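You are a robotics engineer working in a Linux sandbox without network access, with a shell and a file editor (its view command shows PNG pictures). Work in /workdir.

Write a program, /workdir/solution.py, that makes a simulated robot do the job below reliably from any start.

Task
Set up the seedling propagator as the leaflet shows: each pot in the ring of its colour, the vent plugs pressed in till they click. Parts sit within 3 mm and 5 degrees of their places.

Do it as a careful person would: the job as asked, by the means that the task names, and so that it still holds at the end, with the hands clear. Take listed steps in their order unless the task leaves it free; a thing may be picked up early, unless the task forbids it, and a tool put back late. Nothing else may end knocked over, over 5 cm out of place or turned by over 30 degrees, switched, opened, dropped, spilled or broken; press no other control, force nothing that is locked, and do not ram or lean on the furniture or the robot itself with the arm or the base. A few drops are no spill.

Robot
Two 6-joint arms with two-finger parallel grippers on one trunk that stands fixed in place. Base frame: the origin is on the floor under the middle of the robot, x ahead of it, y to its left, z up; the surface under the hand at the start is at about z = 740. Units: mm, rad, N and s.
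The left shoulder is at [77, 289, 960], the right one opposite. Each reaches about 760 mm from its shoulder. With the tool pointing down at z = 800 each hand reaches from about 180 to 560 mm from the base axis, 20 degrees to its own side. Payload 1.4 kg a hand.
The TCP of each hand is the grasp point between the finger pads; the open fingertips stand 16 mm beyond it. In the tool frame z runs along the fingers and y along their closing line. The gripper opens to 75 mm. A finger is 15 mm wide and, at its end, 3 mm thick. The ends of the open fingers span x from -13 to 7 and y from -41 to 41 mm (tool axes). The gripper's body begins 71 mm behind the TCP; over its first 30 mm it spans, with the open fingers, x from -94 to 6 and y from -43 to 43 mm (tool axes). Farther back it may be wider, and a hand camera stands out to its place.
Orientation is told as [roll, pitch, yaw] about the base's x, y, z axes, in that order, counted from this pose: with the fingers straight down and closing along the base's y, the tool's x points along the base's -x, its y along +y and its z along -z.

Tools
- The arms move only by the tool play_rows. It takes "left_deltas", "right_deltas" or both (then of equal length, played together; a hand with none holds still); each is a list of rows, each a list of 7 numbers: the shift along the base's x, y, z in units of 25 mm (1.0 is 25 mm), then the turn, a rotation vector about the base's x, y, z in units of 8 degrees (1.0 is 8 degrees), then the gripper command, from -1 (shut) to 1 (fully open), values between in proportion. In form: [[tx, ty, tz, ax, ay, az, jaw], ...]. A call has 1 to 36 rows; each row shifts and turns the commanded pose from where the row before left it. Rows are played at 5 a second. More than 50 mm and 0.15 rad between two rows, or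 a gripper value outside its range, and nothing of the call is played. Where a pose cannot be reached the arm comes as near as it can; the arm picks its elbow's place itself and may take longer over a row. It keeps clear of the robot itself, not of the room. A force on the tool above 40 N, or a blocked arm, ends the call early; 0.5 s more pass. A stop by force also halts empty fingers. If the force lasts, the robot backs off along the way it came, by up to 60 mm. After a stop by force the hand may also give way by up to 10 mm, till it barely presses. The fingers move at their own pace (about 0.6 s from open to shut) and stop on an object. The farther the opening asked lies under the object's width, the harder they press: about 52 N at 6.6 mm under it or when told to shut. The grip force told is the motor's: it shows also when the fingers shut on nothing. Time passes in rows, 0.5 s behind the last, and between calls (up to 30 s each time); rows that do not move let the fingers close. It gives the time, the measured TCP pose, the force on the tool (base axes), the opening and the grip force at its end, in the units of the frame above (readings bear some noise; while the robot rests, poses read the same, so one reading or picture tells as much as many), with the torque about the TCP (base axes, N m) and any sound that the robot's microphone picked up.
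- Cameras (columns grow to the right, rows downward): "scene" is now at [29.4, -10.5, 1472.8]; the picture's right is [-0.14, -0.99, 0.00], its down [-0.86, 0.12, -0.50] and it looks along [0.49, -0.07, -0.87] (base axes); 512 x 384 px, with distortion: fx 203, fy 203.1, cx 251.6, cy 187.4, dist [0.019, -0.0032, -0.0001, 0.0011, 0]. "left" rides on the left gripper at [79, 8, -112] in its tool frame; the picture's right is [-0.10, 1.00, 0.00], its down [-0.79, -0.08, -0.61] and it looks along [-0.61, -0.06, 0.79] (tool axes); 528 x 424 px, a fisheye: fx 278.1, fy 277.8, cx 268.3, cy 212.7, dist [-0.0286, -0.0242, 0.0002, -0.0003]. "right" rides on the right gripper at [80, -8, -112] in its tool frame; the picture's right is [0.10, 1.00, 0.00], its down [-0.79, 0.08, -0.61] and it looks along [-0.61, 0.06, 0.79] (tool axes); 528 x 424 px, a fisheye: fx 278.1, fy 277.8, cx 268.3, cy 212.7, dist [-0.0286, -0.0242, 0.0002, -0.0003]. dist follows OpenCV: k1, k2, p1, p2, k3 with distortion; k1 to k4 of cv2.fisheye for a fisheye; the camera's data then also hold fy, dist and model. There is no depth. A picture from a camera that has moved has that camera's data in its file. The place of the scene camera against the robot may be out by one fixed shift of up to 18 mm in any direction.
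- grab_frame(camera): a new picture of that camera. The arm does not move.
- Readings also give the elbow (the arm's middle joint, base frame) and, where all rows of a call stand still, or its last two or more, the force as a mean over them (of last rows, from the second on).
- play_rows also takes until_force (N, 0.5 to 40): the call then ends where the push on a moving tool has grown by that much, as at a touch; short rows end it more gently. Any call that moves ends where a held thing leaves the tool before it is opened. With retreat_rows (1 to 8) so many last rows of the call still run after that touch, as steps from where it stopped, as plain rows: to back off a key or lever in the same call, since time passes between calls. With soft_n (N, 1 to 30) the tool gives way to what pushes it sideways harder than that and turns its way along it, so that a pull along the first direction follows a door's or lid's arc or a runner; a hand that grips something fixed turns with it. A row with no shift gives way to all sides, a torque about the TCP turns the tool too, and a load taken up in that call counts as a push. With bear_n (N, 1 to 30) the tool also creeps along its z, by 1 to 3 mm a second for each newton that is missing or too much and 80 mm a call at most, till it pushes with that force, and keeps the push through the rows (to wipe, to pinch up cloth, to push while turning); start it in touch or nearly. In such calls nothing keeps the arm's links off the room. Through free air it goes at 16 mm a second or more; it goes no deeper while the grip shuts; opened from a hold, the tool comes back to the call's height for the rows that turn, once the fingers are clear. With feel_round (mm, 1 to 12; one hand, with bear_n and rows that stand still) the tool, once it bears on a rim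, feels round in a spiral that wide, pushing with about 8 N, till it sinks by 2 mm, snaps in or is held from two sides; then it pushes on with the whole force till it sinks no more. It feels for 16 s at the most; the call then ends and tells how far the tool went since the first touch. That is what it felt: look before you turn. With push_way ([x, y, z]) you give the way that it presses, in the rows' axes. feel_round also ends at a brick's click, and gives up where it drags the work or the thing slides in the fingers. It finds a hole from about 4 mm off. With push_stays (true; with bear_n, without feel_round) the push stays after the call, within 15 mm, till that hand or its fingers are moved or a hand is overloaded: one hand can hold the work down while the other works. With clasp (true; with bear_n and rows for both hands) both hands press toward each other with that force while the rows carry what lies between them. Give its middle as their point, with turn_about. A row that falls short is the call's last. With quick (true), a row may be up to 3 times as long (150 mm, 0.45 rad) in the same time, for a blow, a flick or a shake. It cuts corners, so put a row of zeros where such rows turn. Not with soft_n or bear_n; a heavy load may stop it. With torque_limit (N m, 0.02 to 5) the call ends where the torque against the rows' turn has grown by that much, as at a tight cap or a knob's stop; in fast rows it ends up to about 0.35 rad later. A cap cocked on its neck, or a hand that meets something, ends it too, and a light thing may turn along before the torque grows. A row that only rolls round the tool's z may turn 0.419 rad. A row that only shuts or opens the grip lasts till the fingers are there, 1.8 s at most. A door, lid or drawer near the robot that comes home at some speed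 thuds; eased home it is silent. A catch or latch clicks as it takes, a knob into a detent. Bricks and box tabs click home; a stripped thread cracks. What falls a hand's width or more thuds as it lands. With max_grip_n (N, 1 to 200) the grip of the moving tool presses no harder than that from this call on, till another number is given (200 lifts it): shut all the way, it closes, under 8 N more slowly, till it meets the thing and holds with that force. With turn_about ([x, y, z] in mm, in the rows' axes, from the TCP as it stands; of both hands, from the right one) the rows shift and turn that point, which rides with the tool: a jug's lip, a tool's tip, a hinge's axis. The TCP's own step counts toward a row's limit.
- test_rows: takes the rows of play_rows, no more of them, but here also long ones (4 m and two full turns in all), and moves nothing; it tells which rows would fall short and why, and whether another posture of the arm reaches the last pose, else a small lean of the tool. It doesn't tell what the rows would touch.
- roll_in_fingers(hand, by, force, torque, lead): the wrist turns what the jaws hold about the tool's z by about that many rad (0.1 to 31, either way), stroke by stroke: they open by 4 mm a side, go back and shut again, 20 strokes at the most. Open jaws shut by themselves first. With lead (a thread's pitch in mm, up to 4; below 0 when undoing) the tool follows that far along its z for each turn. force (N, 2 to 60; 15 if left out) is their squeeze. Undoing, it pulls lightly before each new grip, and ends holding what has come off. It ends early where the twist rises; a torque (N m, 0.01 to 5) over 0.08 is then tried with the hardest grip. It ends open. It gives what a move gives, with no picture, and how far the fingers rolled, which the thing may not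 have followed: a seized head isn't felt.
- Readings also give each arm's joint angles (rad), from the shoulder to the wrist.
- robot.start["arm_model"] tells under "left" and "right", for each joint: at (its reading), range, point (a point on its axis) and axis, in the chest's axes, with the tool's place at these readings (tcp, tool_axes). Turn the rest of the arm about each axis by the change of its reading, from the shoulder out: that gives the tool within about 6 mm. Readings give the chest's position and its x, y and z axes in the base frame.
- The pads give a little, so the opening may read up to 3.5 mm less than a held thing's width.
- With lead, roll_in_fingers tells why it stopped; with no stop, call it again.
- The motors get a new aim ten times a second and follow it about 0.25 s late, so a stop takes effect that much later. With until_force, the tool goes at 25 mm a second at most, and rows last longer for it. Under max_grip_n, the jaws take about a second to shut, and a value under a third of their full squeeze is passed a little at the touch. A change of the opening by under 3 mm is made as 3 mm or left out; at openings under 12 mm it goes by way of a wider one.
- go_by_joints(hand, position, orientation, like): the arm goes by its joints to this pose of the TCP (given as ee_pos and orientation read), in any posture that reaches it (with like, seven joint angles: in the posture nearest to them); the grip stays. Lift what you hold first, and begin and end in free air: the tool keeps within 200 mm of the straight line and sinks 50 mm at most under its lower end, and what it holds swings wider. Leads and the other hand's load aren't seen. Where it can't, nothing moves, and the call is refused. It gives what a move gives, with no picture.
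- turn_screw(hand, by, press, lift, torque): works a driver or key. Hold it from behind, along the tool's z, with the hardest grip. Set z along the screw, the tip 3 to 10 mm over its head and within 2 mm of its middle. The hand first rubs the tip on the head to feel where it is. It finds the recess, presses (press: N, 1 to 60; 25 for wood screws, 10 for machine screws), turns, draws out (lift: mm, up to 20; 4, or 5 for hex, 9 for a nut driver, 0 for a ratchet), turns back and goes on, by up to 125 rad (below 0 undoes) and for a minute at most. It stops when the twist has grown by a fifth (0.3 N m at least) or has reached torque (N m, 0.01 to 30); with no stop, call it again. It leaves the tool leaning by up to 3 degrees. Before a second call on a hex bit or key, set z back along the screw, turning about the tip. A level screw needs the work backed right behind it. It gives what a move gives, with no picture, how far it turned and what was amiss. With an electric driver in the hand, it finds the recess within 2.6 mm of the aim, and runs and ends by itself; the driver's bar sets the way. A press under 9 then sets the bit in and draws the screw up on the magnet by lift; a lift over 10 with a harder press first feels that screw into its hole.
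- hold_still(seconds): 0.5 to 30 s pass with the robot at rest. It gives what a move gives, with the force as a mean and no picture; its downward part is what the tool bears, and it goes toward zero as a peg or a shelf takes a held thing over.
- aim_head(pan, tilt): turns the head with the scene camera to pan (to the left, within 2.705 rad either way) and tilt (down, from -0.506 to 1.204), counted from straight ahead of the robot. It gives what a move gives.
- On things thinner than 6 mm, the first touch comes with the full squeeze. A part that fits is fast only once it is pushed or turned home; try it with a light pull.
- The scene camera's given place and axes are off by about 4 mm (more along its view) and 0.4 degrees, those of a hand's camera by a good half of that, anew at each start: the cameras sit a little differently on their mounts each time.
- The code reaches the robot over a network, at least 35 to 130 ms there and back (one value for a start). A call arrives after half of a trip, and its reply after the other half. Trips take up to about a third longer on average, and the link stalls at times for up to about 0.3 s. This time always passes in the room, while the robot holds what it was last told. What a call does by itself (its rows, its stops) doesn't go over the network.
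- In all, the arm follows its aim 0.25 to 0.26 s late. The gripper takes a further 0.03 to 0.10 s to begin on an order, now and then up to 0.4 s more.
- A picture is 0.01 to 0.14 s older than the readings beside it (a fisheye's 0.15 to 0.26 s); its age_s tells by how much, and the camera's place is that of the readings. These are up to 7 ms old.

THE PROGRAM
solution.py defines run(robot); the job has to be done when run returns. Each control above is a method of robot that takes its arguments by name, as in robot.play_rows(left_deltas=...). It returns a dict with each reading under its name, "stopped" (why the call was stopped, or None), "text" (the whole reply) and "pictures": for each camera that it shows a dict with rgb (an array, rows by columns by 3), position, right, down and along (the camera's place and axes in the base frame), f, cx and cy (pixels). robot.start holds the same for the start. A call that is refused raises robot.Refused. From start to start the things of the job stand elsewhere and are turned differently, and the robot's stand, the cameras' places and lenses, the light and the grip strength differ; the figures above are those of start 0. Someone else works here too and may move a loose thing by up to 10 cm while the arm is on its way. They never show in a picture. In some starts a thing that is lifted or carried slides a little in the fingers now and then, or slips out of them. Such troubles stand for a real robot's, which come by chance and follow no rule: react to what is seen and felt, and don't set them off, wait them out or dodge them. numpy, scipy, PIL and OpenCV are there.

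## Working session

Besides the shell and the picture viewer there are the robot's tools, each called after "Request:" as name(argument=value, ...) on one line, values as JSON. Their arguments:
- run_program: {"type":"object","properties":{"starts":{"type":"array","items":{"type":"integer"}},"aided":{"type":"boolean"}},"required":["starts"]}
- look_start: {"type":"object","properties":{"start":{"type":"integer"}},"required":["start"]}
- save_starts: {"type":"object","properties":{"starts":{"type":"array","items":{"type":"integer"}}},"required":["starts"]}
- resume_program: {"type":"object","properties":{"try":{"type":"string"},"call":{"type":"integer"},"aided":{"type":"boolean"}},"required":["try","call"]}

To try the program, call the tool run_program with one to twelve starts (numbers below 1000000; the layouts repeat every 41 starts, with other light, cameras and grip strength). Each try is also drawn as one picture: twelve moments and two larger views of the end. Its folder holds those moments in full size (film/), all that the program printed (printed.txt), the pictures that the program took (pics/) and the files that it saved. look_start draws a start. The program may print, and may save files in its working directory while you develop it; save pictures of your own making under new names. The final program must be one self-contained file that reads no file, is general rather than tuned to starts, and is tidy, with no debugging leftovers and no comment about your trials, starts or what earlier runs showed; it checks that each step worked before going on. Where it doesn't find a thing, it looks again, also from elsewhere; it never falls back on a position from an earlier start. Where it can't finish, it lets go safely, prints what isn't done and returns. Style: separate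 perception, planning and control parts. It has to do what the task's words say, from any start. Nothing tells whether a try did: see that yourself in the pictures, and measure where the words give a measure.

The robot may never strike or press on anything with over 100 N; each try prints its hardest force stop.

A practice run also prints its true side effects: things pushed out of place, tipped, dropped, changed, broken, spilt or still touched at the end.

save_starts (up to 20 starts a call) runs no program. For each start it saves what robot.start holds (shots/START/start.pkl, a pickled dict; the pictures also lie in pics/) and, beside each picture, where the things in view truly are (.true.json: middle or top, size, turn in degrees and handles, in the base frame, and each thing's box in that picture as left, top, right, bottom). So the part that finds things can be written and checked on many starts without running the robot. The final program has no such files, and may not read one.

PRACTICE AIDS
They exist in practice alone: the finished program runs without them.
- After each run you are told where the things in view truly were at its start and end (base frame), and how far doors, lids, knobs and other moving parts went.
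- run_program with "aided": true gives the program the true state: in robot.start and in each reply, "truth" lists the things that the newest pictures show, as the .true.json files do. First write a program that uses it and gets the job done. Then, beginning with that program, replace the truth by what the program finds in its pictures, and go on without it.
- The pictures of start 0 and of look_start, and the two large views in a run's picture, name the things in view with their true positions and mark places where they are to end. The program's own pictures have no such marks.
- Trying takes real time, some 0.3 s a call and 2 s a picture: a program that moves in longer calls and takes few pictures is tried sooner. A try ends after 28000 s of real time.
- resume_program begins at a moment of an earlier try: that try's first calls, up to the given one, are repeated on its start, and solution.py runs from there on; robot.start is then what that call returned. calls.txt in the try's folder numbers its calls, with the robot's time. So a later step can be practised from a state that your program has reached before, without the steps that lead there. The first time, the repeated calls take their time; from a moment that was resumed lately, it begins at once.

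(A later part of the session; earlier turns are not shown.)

```bash
cd /workdir && show(){ echo "== $1"; awk -v a=$2 -v b=$3 '$1>=a && $1<=b' runs/023_start$1/dbg.txt | grep -v " lower" | sed 's/  */ /g' | cut -c1-190; }; show 1 417 464; show 14 544 648; show 5 700 790
```

```text
== 1
 426.2 #66 m2 yellow pot 76/0.76 e[ 3.1 -2.4 1. ]t0.0/0 rack 73/1.00 e[ 2.3 -2.8 -0.3]y0.1t0.2/0
 429.2 #67 m1 yellow pot 82/0.67 e[ 3.3 -2.5 1. ]t0.0/0 rack 219/1.00 e[ 2.1 -2.8 -0.3]y0.1t0.2/0
 431.9 #68 m1 yellow pot 76/0.79 e[ 3.4 -2.5 1. ]t0.0/0 rack 273/1.00 e[ 2.1 -2.8 -0.3]y0.1t0.2/0
 436.0 grasp miss [-1. -0.6 -1.3][ 0.1 -0. -0.1]
 437.8 closed 40.8 42
 437.8 #69 m3 yellow pot 67/0.82 e[ 4.2 -2.4 0.2]t1.5/0 rack 261/1.00 e[ 2.1 -2.7 -0.3]y0.1t0.2/0
 440.3 #70 m1 yellow pot 82/0.13 e[23.9 3.1 12. ]t2.2/2 rack 248/1.00 e[ 2.2 -2.6 -0.3]y0.1t0.2/0
 440.3 refit 84/0.28/t2 74/0.89/t1 True
 442.1 STOPPED stopped in row 1 (right hand): the held thing left the tool; the commanded pose is now the measured one [ 1.8 -0.1 -0.4] 0.0
 442.1 TEXT ['stopped in row 1 (right hand): the held thing left the tool; the commanded pose is now the measured one']
 442.1 MISHAP the right arm was stopped (stopped in row 1 (right hand): the held thing left the tool; the commanded pose is now the measured one)
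 445.9 SEARCH yellow pot
 463.6 #71 m5 yellow pot 23/0.92 e[ 2.9 -1.1 1. ]t0.0/0
 463.6 MOVE yellow pot right w 42 tilt 30 cost 2.45 from [ 633. -159. 740.] to [ 575. -250. 744.] cpu 59
== 14
 562.3 #93 m4 dome 405/0.95 e[ 2. 0.3 -0. ]y-0.5t0.0/0
 564.9 #94 m1 dome 400/0.93 e[ 2.2 0.6 -0. ]y-0.5t0.0/0
 567.0 #95 m1 dome 407/0.90 e[ 2.3 0.8 -0. ]y-0.5t0.0/0
 567.0 grasp miss [0.3 0.5 0.2][-0.1 -0.2 -0. ]
 568.6 closed 47.5 47
 568.6 #96 m1 dome 397/0.90 e[ 2.2 1.5 -0.2]y-0.5t0.1/0
 571.1 STOPPED stopped in row 5 (left hand): the held thing left the tool; the commanded pose is now the measured one [-0.3 -0.1 -0.7] 0.0
 571.1 TEXT ['stopped in row 5 (left hand): the held thing left the tool; the commanded pose is now the measured one']
 571.1 MISHAP the left arm was stopped (stopped in row 5 (left hand): the held thing left the tool; the commanded pose is now the measured one)
 574.8 SEARCH dome
 592.5 #97 m5 dome 361/0.82 e[ 1.6 -1.4 -0. ]y-0.7t0.0/0
 592.5 MOVE dome left w 13 tilt 15 cost 4.32 from [571. 245. 740.] to [461. 92. 740.] cpu 71
 610.5 #98 m4 dome 487/0.88 e[ 0.1 1.2 -0. ]y-0.6t0.0/0
 613.2 #99 m1 dome 489/0.90 e[-0.1 1.9 -0. ]y-0.6t0.0/0
 616.2 #100 m2 dome 497/0.85 e[-0.2 2.1 -0. ]y-0.5t0.0/0
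 619.9 grasp miss [1.3 0.1 1.3][-0. -0.3 0. ]
 621.1 closed 13.5 13
 621.1 #101 m4 dome 475/0.82 e[-0.1 2.2 -0.3]y-0.4t0.1/0
 622.9 #102 m1 dome 475/0.78 e[0.5 1.8 0.6]y-0.6t0.2/0
 625.3 STOPPED stopped in row 9 (left hand): the held thing left the tool; the commanded pose is now the measured one [-0.2 -0.2 -0.3] 0.0
 625.3 TEXT ['stopped in row 9 (left hand): the held thing left the tool; the commanded pose is now the measured one']
 625.3 MISHAP the left arm was stopped (stopped in row 9 (left hand): the held thing left the tool; the commanded pose is now the measured one)
 629.0 SEARCH dome
 647.8 #103 m6 dome 361/0.82 e[ 2. -0.9 -0. ]y-0.0t0.0/0
 647.8 MOVE dome left w 13 tilt 15 cost 4.5 from [564. 244. 740.] to [461. 74. 740.] cpu 73
== 5
 700.4 #106 m3 blue pot 28/0.89 e[-1.2 -2.9 1. ]t1.4/0 rack 325/0.91 e[-0.8 -3. 0.4]y-1.0t0.2/0
 700.4 released [-2.4 -2.1 -0.7][-0.9 1.1 -0. ] fault 3.39
 700.4 DONE blue pot
 700.4 MOVE yellow pot right w 42 tilt 25 cost 0.9 from [ 503. -394. 740.] to [ 626. -254. 745.] cpu 73
 708.3 #107 m2 yellow pot 68/0.90 e[-2.6 -2.9 1. ]t0.0/0 rack 176/0.92 e[-0.5 -3. 0.4]y-0.9t0.2/0
 710.9 #108 m1 yellow pot 92/0.87 e[-2.5 -3.1 1. ]t0.0/0 rack 152/0.93 e[-0.5 -3. 0.4]y-0.8t0.2/0
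 714.1 #109 m2 yellow pot 106/0.91 e[-2.3 -3.4 1. ]t0.0/0 rack 129/0.76 e[-0.4 -2.9 0.4]y-0.8t0.2/0
 715.7 grasp miss [-1. -0. 0.2][0.1 1. 0. ]
 717.3 closed 40.9 42
 717.3 #110 m2 yellow pot 91/0.93 e[-2. -4.1 0.5]t0.7/0 rack 125/0.75 e[-0.3 -2.8 0.4]y-0.8t0.2/0
 720.1 STOPPED stopped in row 4 (right hand): the held thing left the tool; the commanded pose is now the measured one [-1.1 -0.4 -0.2] 17.1
 720.1 TEXT ['stopped in row 4 (right hand): the held thing left the tool; the commanded pose is now the measured one']
 720.1 MISHAP the right arm was stopped (stopped in row 4 (right hand): the held thing left the tool; the commanded pose is now the measured one)
 723.9 SEARCH yellow pot
 730.5 #111 m4 yellow pot 65/0.16 e[ 40.8 -27.4 13. ]t0.0/81
 740.6 #112 m2 yellow pot 60/0.10 e[ 40.8 -27.4 13. ]t0.0/81
 755.6 #113 m2 yellow pot 59/0.11 e[ 40.8 -27.4 13. ]t0.0/81
```

```bash
cd /workdir && wc -l src/*.py && cat src/a_geometry.py src/b_models.py
```

```text
   195 src/a_geometry.py
   246 src/b_models.py
   624 src/c_percep.py
   373 src/d_plan.py
   597 src/e_control.py
  2035 total
"""Sets up the seedling propagator: rack, gauge tube, float, four pots, dome and two vent plugs.

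The file has four parts: models (geometry of the parts and of the arms), perception (finding the parts and fitting
their outlines to the pictures), planning (grasps, free places and paths) and control (moves and the job's steps).
Units are mm and rad. A pose is a 4 x 4 matrix.
"""
import collections
import contextlib
import functools
import itertools

import cv2
import numpy as np
from scipy import ndimage
from scipy.spatial import ConvexHull
from scipy.spatial.transform import Rotation

TABLE = 740.0
DEG = np.pi / 180
UP = np.array([0.0, 0.0, 1.0])
FINGERS_DOWN = np.diag([-1.0, 1.0, -1.0])
PAD_MIDDLE = np.array([1.0, 0.0, 8.0])

# The kit's measures that say where the parts go.
TRAY_FLOOR, LEDGE, RIM, PLATE, TUBE_FLOOR, ROOF, STUB = 4.0, 26.0, 34.0, 22.0, 4.0, 78.4, 6.0
RINGS = {"yellow": (56, 27), "white": (56, -27), "blue": (-56, 27), "orange": (-56, -27)}
VENTS = (55.2, -55.2)
LEAFLET_HALF, LEAFLET_HEIGHT, LEAFLET_LEAN = 210.0, 265.0, 27 * DEG
# The front edge of the deck on which the arms stand.
DECK_FRONT, DECK_TOP = 161.0, 860.0

NEAR, FAR = 0.08, -0.08
COLOURS = ["green", "blue", "yellow", "orange", "coral", "red", "pale", "white", "light", "dark"]


# ======================================================================================================================
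# Models
# ======================================================================================================================

def turn(vector):
    return cv2.Rodrigues(np.asarray(vector, float))[0]


def turn_vector(matrix):
    return Rotation.from_matrix(matrix).as_rotvec()


def turn_between(start, end):
    """The shortest turn, as a vector, that takes one unit vector to another."""
    axis = np.cross(start, end)
    return unit(axis) * np.arctan2(length(axis), start @ end)


def about_x(angle):
    return turn([angle, 0, 0])


def about_y(angle):
    return turn([0, angle, 0])


def about_z(angle):
    return turn([0, 0, angle])


def make_pose(position=(0, 0, 0), axes=None):
    pose = np.eye(4)
    pose[:3, 3] = position
    if axes is not None:
        pose[:3, :3] = axes
    return pose


def inverse(pose):
    return make_pose(-pose[:3, :3].T @ pose[:3, 3], pose[:3, :3].T)


def carry(pose, points):
    """Points, given in a pose's frame, in its parent's frame. One point may be given with many poses."""
    return np.asarray(points, float) @ np.swapaxes(pose[..., :3, :3], -1, -2) + pose[..., :3, 3]


def shifted(pose, shift):
    return make_pose(pose[:3, 3] + shift, pose[:3, :3])


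def nudged(pose, step):
    """The pose after a shift (step[:3]) and a turn about its own origin (step[3:]), both in its parent's axes."""
    return make_pose(pose[:3, 3] + step[:3], turn(step[3:]) @ pose[:3, :3])


def step_between(start, end):
    return np.r_[end[:3, 3] - start[:3, 3], turn_vector(end[:3, :3] @ start[:3, :3].T)]


def heading(pose):
    return np.arctan2(pose[1, 0], pose[0, 0])


def lean(pose):
    return np.arccos(np.clip(pose[2, 2], -1, 1))


def length(vector):
    return np.linalg.norm(vector, axis=-1)


def unit(vector):
    return vector / np.maximum(length(vector), 1e-9)[..., None]


def ramp(value, start, end):
    return np.clip((value - start) / (end - start), 0, 1)


def circle(radius, z, centre=(0, 0), count=40):
    angle = np.arange(count) * 2 * np.pi / count
    return np.c_[centre[0] + radius * np.cos(angle), centre[1] + radius * np.sin(angle), np.full(count, float(z))]


def rectangle(half_x, half_y, z):
    return np.array([[half_x, half_y, z], [-half_x, half_y, z], [-half_x, -half_y, z], [half_x, -half_y, z]], float)


def along_line(corners, eye, spacing):
    """Points on a closed line at even steps of the angle of sight, with the line's direction at each."""
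    sides = np.roll(corners, -1, 0) - corners
    sight = corners + sides / 2 - eye
    ends = np.r_[0, np.cumsum(length(np.cross(sides, unit(sight))) / length(sight) + 1e-9)]
    count = int(np.clip(ends[-1] / spacing, 8, 160))
    marks = (np.arange(count) + 0.5) * ends[-1] / count
    side = np.searchsorted(ends, marks) - 1
    part = (marks - ends[side]) / (ends[side + 1] - ends[side])
    return corners[side] + sides[side] * part[:, None], unit(sides[side])


class Solid:
    """A convex piece of a part. Its outline is looked for in pictures if it has a colour."""

    def __init__(self, vertices, colour=None, clear=False):
        self.vertices = np.asarray(vertices, float)
        self.colour, self.clear = colour, clear
        self.planes = np.unique(ConvexHull(self.vertices).equations.round(5), axis=0)
        self.centre = (self.vertices.min(0) + self.vertices.max(0)) / 2
        self.radius = length(self.vertices - self.centre).max()

    def distance(self, points):
        """About the distance of points from the solid, below zero inside it."""
        return (points @ self.planes[:, :3].T + self.planes[:, 3]).max(-1)

    def blocks(self, eye, points, grown):
        """Which of the sight lines from the eye to the points pass through the solid, grown by a margin."""
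        sight = points - eye
        near = length(np.cross(unit(sight), self.centre - eye)) < self.radius + 2 * abs(grown)
        if near.any():
            height = self.planes[:, :3] @ eye + self.planes[:, 3] - grown
            rate = sight[near] @ self.planes[:, :3].T
            crossing = -height / np.where(np.abs(rate) < 1e-9, 1e-9, rate)
            enter = np.where(rate <= -1e-9, crossing, 0).max(1)
            leave = np.where(rate > -1e-9, crossing, 1).min(1)
            near[near] = enter < leave
        return near

    def outline(self, eye):
        """The vertices on the solid's silhouette, in order."""
        along = unit(self.centre - eye)
        side = unit(np.cross(along, [0.31, 0.95, 0.04]))
        sight = self.vertices - eye
        flat = sight @ np.array([side, np.cross(along, side)]).T / np.maximum(sight @ along, 1)[:, None]
        return self.vertices[cv2.convexHull(flat.astype(np.float32), returnPoints=False).ravel()]


def box(xs, ys, zs, colour=None, clear=False):
    return Solid(list(itertools.product(xs, ys, zs)), colour, clear)


def lathe(profile, colour=None, count=40):
    """A convex solid of revolution, from (radius, height) pairs."""
    return Solid(np.vstack([circle(radius, z, count=count) for radius, z in profile]), colour)


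class Mark:
    """A closed level line on a part that shows as an edge, with a colour on its inner or its outer side.

    With facing above (or below) zero it is used just where its outward normal points toward (or away from) the eye by
    that much. Some marks are used just from within some distance, or within some range of the sight line's steepness.
    """

    def __init__(self, corners, colour, inside, facing=0.0, within=np.inf, steep=(0.04, 1)):
        self.corners, self.colour, self.inside = corners, colour, inside
        self.facing, self.within, self.steep = facing, within, steep

    def shows_from(self, eye):
        sight = eye - self.corners.mean(0)
        return self.steep[0] < unit(sight)[2] <= self.steep[1] and length(sight) < self.within


class Grip:
    """A way to hold a part: where, along which line and how hard the fingers close, and how low their tips go."""

    def __init__(self, place, azimuth, width, low, top, squeeze=200, cost=0.0):
        self.place, self.azimuth, self.width, self.low, self.top = place, azimuth, width, low, top
        self.squeeze, self.cost, self.depth = squeeze, cost, top - low

    def opening(self, gap):
        return min(round(self.width + gap), 75)

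    def tool(self, tilt):
        """The tool's pose in the part's frame, leaning by the tilt about the closing line."""
        axes = about_z(self.azimuth - np.pi / 2) @ about_y(-tilt) @ FINGERS_DOWN
        height = self.low + 7 * (np.cos(tilt) + abs(np.sin(tilt)))
        return make_pose(np.r_[self.place, height] - axes @ PAD_MIDDLE, axes)


class Kind:
    """The shape of a part. Its frame has the origin in the middle of its foot, x along its length and z up."""

    def __init__(self, name, solids, marks=(), grips=(), is_round=False, bulk=None, veil=None, backdrops=(), snaps=False):
        self.name, self.solids, self.marks, self.grips, self.is_round = name, solids, marks, grips, is_round
        self.bulk, self.veil, self.backdrops, self.snaps = bulk or solids, veil, backdrops, snaps
        self.vertices = np.vstack([solid.vertices for solid in solids])
        self.hull = box(*np.c_[self.vertices.min(0), self.vertices.max(0)])
        self.half, self.height = self.vertices[:, :2].max(0), self.vertices[:, 2].max()
        self.is_flat = bool(backdrops)
        self.turns = np.array([make_pose(axes=about_z(a * DEG)) for a in range(0, 360, 15 if is_round else 180)])

    def sole(self, margin):
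        """Points all over the part's footprint, widened by a margin."""
        xs, ys = (np.linspace(-half, half, int(half / 9) + 2) for half in self.half + margin)
        return np.array(list(itertools.product(xs, ys, [0])))

    def edges(self, eye, spacing):
        """The edge points that the part does not hide itself: places, directions, outward ways and colours."""
        found = []
        for solid in (solid for solid in self.solids if solid.colour):
            points, ways = along_line(solid.outline(eye), eye, spacing)
            outward = unit(np.cross(ways, points - eye))
            outward *= np.sign(((points - solid.centre) * outward).sum(1))[:, None]
            beside, keep = points + 0.8 * outward, np.ones(len(points), bool)
            for other in (other for other in self.solids if other is not solid):
                if other.colour == solid.colour:
                    keep &= ~other.blocks(eye, eye + 3 * (beside - eye), 0)
                elif not other.clear and not solid.clear:
                    keep &= ~other.blocks(eye, beside, 0)
            found.append((points[keep], ways[keep], outward[keep], np.full(keep.sum(), COLOURS.index(solid.colour))))
        for mark in (mark for mark in self.marks if mark.shows_from(eye)):
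            points, ways = along_line(mark.corners, eye, spacing)
            outward = np.cross(ways, UP)
            keep = np.sign(mark.facing) * (unit(eye - points) * outward).sum(1) >= abs(mark.facing)
            for other in (other for other in self.solids if not other.clear):
                keep &= ~other.blocks(eye, points + 3.5 * unit(eye - points), 0.3)
            outward = outward if mark.inside else -outward
            found.append((points[keep], ways[keep], outward[keep], np.full(keep.sum(), COLOURS.index(mark.colour))))
        return [np.concatenate(column) for column in zip(*found)]


def bevelled_box(half_x, half_y, low, high, bevel, colour, clear=False):
    rings = [rectangle(half_x - dx, half_y - dy, z) for z in (low, high - bevel) for dx, dy in ((bevel, 0), (0, bevel))]
    return Solid(np.vstack([*rings, rectangle(half_x - bevel, half_y - bevel, high)]), colour, clear)


def make_tray():
    solids = [bevelled_box(101, 66, 0, RIM, 1.6, "green", clear=True), box((-100, 100), (-65, 65), (0, TRAY_FLOOR - 1))]
    grips = []
    for side in (1, -1):
        for inner_x, inner_y, top in ((97.8, 63, RIM - 0.3), (91, 55.8, LEDGE)):
            solids += [box((side * inner_x, side * 100), (-65, 65), (0, top)),
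                       box((-100, 100), (side * inner_y, side * 65), (0, top))]
        grips += [Grip((side * 96, 0), 0, 10, 12, RIM), Grip((0, side * 61), np.pi / 2, 10, 12, RIM)]
    steps = [(97.8, 63, RIM, False), (97.8, 63, LEDGE, True), (91, 55.8, LEDGE, False), (91, 55.8, TRAY_FLOOR, True)]
    marks = [Mark(rectangle(x, y, z), "light", inside, FAR, 300) for x, y, z, inside in steps]
    return Kind("tray", solids, marks, grips, bulk=solids[1:])


def make_rack():
    """The rack is held by a tab or, where those are out of reach, by the edge of its plate beside a hole."""
    solids, grips = [box((-89.6, 89.6), (-54.55, 54.55), (PLATE - 1, PLATE), "pale")], []
    for side in (1, -1):
        solids += [box((-3.5, 3.5), (side * 26, side * 52), (PLATE, 44))]
        solids += [box((x - 4, x + 4), (side * 46, side * 53), (0, PLATE - 1)) for x in (-84, 84)]
        grips += [Grip((0, side * 39), 0, 7, 28, 44), Grip((0, side * 39), np.pi / 2, 26, 28, 44)]
    marks = [Mark(circle(11.75, PLATE), "light", False, NEAR)]
    for colour, (x, y) in RINGS.items():
        marks += [Mark(circle(24.5, PLATE + 0.2, (x, y)), colour, True),
                  Mark(circle(19.25, PLATE + 0.2, (x, y)), colour, False, NEAR)]
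        grips += [Grip((np.sign(x) * 81, y), 0, 16, 12, PLATE, cost=6),
                  Grip((x, np.sign(y) * 49), np.pi / 2, 10, 12, PLATE, cost=6)]
    rings = [Solid(np.vstack([circle(24.5, z, RINGS[colour], 16) for z in (PLATE - 1, PLATE)]), colour) for colour in RINGS]
    return Kind("rack", solids, marks, grips, backdrops=[solids[0], *rings])


def make_dome():
    shell = Solid(np.vstack([rectangle(95.1, 59.6, 0), rectangle(95.1, 59.6, 10.5), rectangle(87.4, 52.8, ROOF + 0.6)]),
                  "pale", clear=True)
    marks = [Mark(rectangle(95.1, 59.6, 10.5), "light", True, FAR), Mark(rectangle(93.8, 59.1, 10.5), "light", False, NEAR)]
    for x in VENTS:
        marks += [Mark(circle(14, ROOF, (x, 0)), "green", True), Mark(circle(9.55, ROOF, (x, 0)), "green", False)]
    return Kind("dome", [shell, bevelled_box(6.5, 23.55, ROOF + 0.6, 100, 1.2, "green")], marks,
                [Grip((0, 0), 0, 13, 84, 100), Grip((0, 0), np.pi / 2, 47, 84, 100)], veil=shell)


def make_pot(colour):
    shade = "pale" if colour == "white" else colour
    solids = [lathe([(15.4, 0), (19.1, 33.6)], shade), lathe([(21, 33.6), (21, 43.3)], shade),
              lathe([(3, 43.3), (15, 56), (12, 68)], count=10)]
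    inner, outer = circle(18.9, 43.3), circle(21, 43.3)
    marks = [Mark(inner, colour, False, 0.35, 260), Mark(inner, colour, False, within=260, steep=(0.92, 1))]
    if colour == "white":
        marks = [Mark(inner, colour, False, within=260), Mark(outer, colour, True, within=260)]
    return Kind(colour + " pot", solids, marks, [Grip((0, 0), 0, 42, 29, 45, 30)], True)


def make_tube():
    solids = [lathe([(9.6, 0), (10.88, 1.2), (10.88, 43.7), (10.55, 44)], "dark")]
    marks = [Mark(circle(7.3, 42.5), "dark", True, FAR, steep=(0.04, 0.9)),
             Mark(circle(8.1, 43.8), "dark", True, steep=(0.9, 1))]
    return Kind("tube", solids, marks, [Grip((0, 0), 0, 22, 30, 44)], True)


def make_float():
    solids = [lathe([(6.4, 0), (6.77, 0.6), (6.77, 30.1), (3.1, 31.1)], "coral"), lathe([(3.1, 31), (3.1, 50)], "coral"),
              lathe([(3.1, 49.5), (5.83, 51.8), (5.83, 65.3), (5.1, 66)], "coral")]
    return Kind("float", solids, [], [Grip((0, 0), 0, 12, 52, 66)], True)


def make_plug():
    solids = [lathe([(13.8, STUB - 0.3), (13.8, 18.5), (12.3, 20)], "red"), lathe([(9, 0), (9, STUB)], "red")]
    marks = [Mark(circle(radius, 20), "dark", inside, 0, 210, (0.3, 1)) for radius, inside in ((9.6, True), (7.9, False))]
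    return Kind("plug", solids, marks, [Grip((0, 0), 0, 28, 10, 20)], True, snaps=True)


def make_deck():
    return Kind("deck", [box((-100, DECK_FRONT), (-455, 455), (DECK_TOP - 20, DECK_TOP))])


class OpenFingers:
    """The outline of the open fingers, as the hand's own camera sees it."""
    name, solids, is_round, is_flat = "fingers", (), False, False
    OUTLINE = np.array([[-46.9, 1.95, -32.8], [-7.05, 0, 13.9], [7.9, 0, 14.1], [6.6, 3.04, 12], [6.1, 7.72, -12.1],
                        [7.3, 22.65, -51.3]])

    def __init__(self, opening):
        self.outlines = [(self.OUTLINE + [0, opening / 2, 0]) * [1, side, 1] for side in (1, -1)]

    def edges(self, eye, spacing):
        found = []
        for outline, k in itertools.product(self.outlines, (0, 3, 4)):
            points = np.linspace(outline[k], outline[k + 1], 32)[3:-3]
            ways = np.tile(unit(outline[k + 1] - outline[k]), (len(points), 1))
            outward = unit(np.cross(ways, points - eye))
            outward *= np.sign(outward[:, 1] * outline[0, 1])[:, None] * (1 if k else -1)
            found.append((points, ways, outward, np.full(len(points), COLOURS.index("dark"))))
        return [np.concatenate(column) for column in zip(*found)]


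# Level cuts through a finger: z, the ends in x, and the thickness.
FINGER_CUTS = np.array([[15, -7, 8, 3], [-12, -29, 7, 8], [-51, -62, 7, 23], [-70, -80, 7, 24]], float)


@functools.lru_cache(maxsize=None)
def hand_kind(opening):
    """The fingers and the gripper's body in the tool's frame."""
    solids = [box((-94, 8), (-60, 60), (-101, -68))]
    for side, cuts in itertools.product((1, -1), (FINGER_CUTS[:2], FINGER_CUTS[1:])):
        solids.append(Solid([(x, side * (opening / 2 + y), z) for z, *xs, thick in cuts for x in xs for y in (0, thick)]))
    return Kind("hand", solids)


@functools.lru_cache(maxsize=None)
def hand_points(opening):
    """Points on the fingers, and on the body, the wrist and the camera with some room around, in the tool's frame."""
    points = []
    for z in (15, 11, 6, 0, -8, -18, -30, -45, -60):
        back, front, thick = (np.interp(-z, -FINGER_CUTS[:, 0], FINGER_CUTS[:, k]) for k in (1, 2, 3))
        points += [(x, side * (opening / 2 + y), z) for x in np.linspace(back, front, 3) for y in (0, thick)
                   for side in (1, -1)]
    points += itertools.product(np.linspace(-100, 12, 5), np.linspace(-60, 60, 6), [-66])
    points += itertools.product([-100, 12], np.linspace(-60, 60, 6), [-105])
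    points += itertools.product([5], [-30, 0, 30], [-140, -180, -220, -260])
    points += [(87 + x, y, z - 122) for x, z, _ in circle(25, 0, count=8) for y in (-28, 0, 28)]
    return np.array(points, float)


class Arm:
    """The kinematics of one arm."""
    LIMITS = np.array([[-2.583, 3.019], [-1.536, 2.059], [0.42, 3.054], [-1.536, 1.536], [0.035, 3.107], [-2.059, 2.059]])
    STIFFNESS = 1000 * np.array([80.0, 80, 80, 10, 10, 10])
    SHOULDER, UPPER, FORE, WRIST, TOOL = 20, 264, np.array([245, 0, 60]), 74, np.array([44, 0, 166.3])
    FLANGE = np.array([[0, 0, 1], [0, 1, 0], [-1, 0, 0]], float)

    def __init__(self, side):
        self.side, self.sign = side, 1 if side == "left" else -1
        self.base = np.array([60.0, 300 * self.sign, 960])

    def chain(self, joints):
        """The tool's pose, and the twist that each joint gives it (velocity at the origin, then the axis)."""
        ways = np.array([[0, 0, -self.sign], [0, 1, 0], [0, 1, 0], [0, 1, 0], [0, 0, self.sign], [-self.sign, 0, 0]])
        links = [[self.SHOULDER, 0, 0], [0, 0, self.UPPER], self.FORE, [self.WRIST, 0, 0], [0, 0, 0],
                 self.FLANGE @ self.TOOL]
        point, axes, points, lines = self.base, np.eye(3), [], []
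        for angle, way, link in zip(joints - np.array([0, 0, 1, 0, 1, 0]) * np.pi / 2, ways, links):
            points.append(point)
            lines.append(axes @ way)
            axes = axes @ turn(angle * way)
            point = point + axes @ link
        return make_pose(point, axes @ self.FLANGE), np.c_[np.cross(points, lines), lines].T

    def forward(self, joints):
        return self.chain(joints)[0]

    def jacobian(self, joints, point):
        """How a point that rides with the tool shifts, and how the tool turns, with each joint."""
        twists = self.chain(joints)[1]
        return np.vstack([twists[:3] + np.cross(twists[3:].T, point).T, twists[3:]])

    def inverse(self, poses):
        """The joints for one or many poses of the tool. Where a pose is out of reach, the elbow is past its limit."""
        axes = poses[..., :3, :3]
        x, y, z = np.moveaxis(poses[..., :3, 3] - axes @ self.TOOL - self.base, -1, 0)
        yaw = np.arctan2(y, x)
        cos, sin, flange = np.cos(yaw)[..., None], np.sin(yaw)[..., None], axes @ self.FLANGE.T
        ahead, aside = cos * flange[..., 0, :] + sin * flange[..., 1, :], cos * flange[..., 1, :] - sin * flange[..., 0, :]
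        pitch = np.arctan2(-flange[..., 2, 0], ahead[..., 0])
        out, up = np.hypot(x, y) - self.SHOULDER - self.WRIST * np.cos(pitch), z + self.WRIST * np.sin(pitch)
        fore = length(self.FORE)
        stretch = (out ** 2 + up ** 2 - self.UPPER ** 2 - fore ** 2) / (2 * self.UPPER * fore)
        bend = np.arccos(np.clip(stretch, -1, 0.989)) - np.clip(7 * (stretch - 0.989), 0, 2)
        shoulder = np.arctan2(out, up) - np.arctan2(fore * np.sin(bend), self.UPPER + fore * np.cos(bend))
        elbow = bend + np.arctan2(self.FORE[2], self.FORE[0])
        return np.stack([-self.sign * yaw, shoulder, elbow, pitch - shoulder - elbow + np.pi / 2,
                         np.pi / 2 + self.sign * np.arcsin(np.clip(aside[..., 0], -1, 1)),
                         -self.sign * np.arctan2(-aside[..., 2], aside[..., 1])], -1)

    def margin(self, joints):
        """How far the joints are from the nearest limit; the stretched arm counts as one."""
        return np.minimum(joints - self.LIMITS[:, 0], self.LIMITS[:, 1] - joints).min(-1)

    def within(self, joints, elbow=0.46):
        """The joints with the hand drawn in till the elbow is bent this much, and kept off their limits."""
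        joints = joints + np.maximum(elbow - joints[..., 2:3], 0) * np.array([0, -0.49, 1, -0.51, 0, 0])
        return np.clip(joints, self.LIMITS[:, 0] + 0.04, self.LIMITS[:, 1] - 0.04)
```

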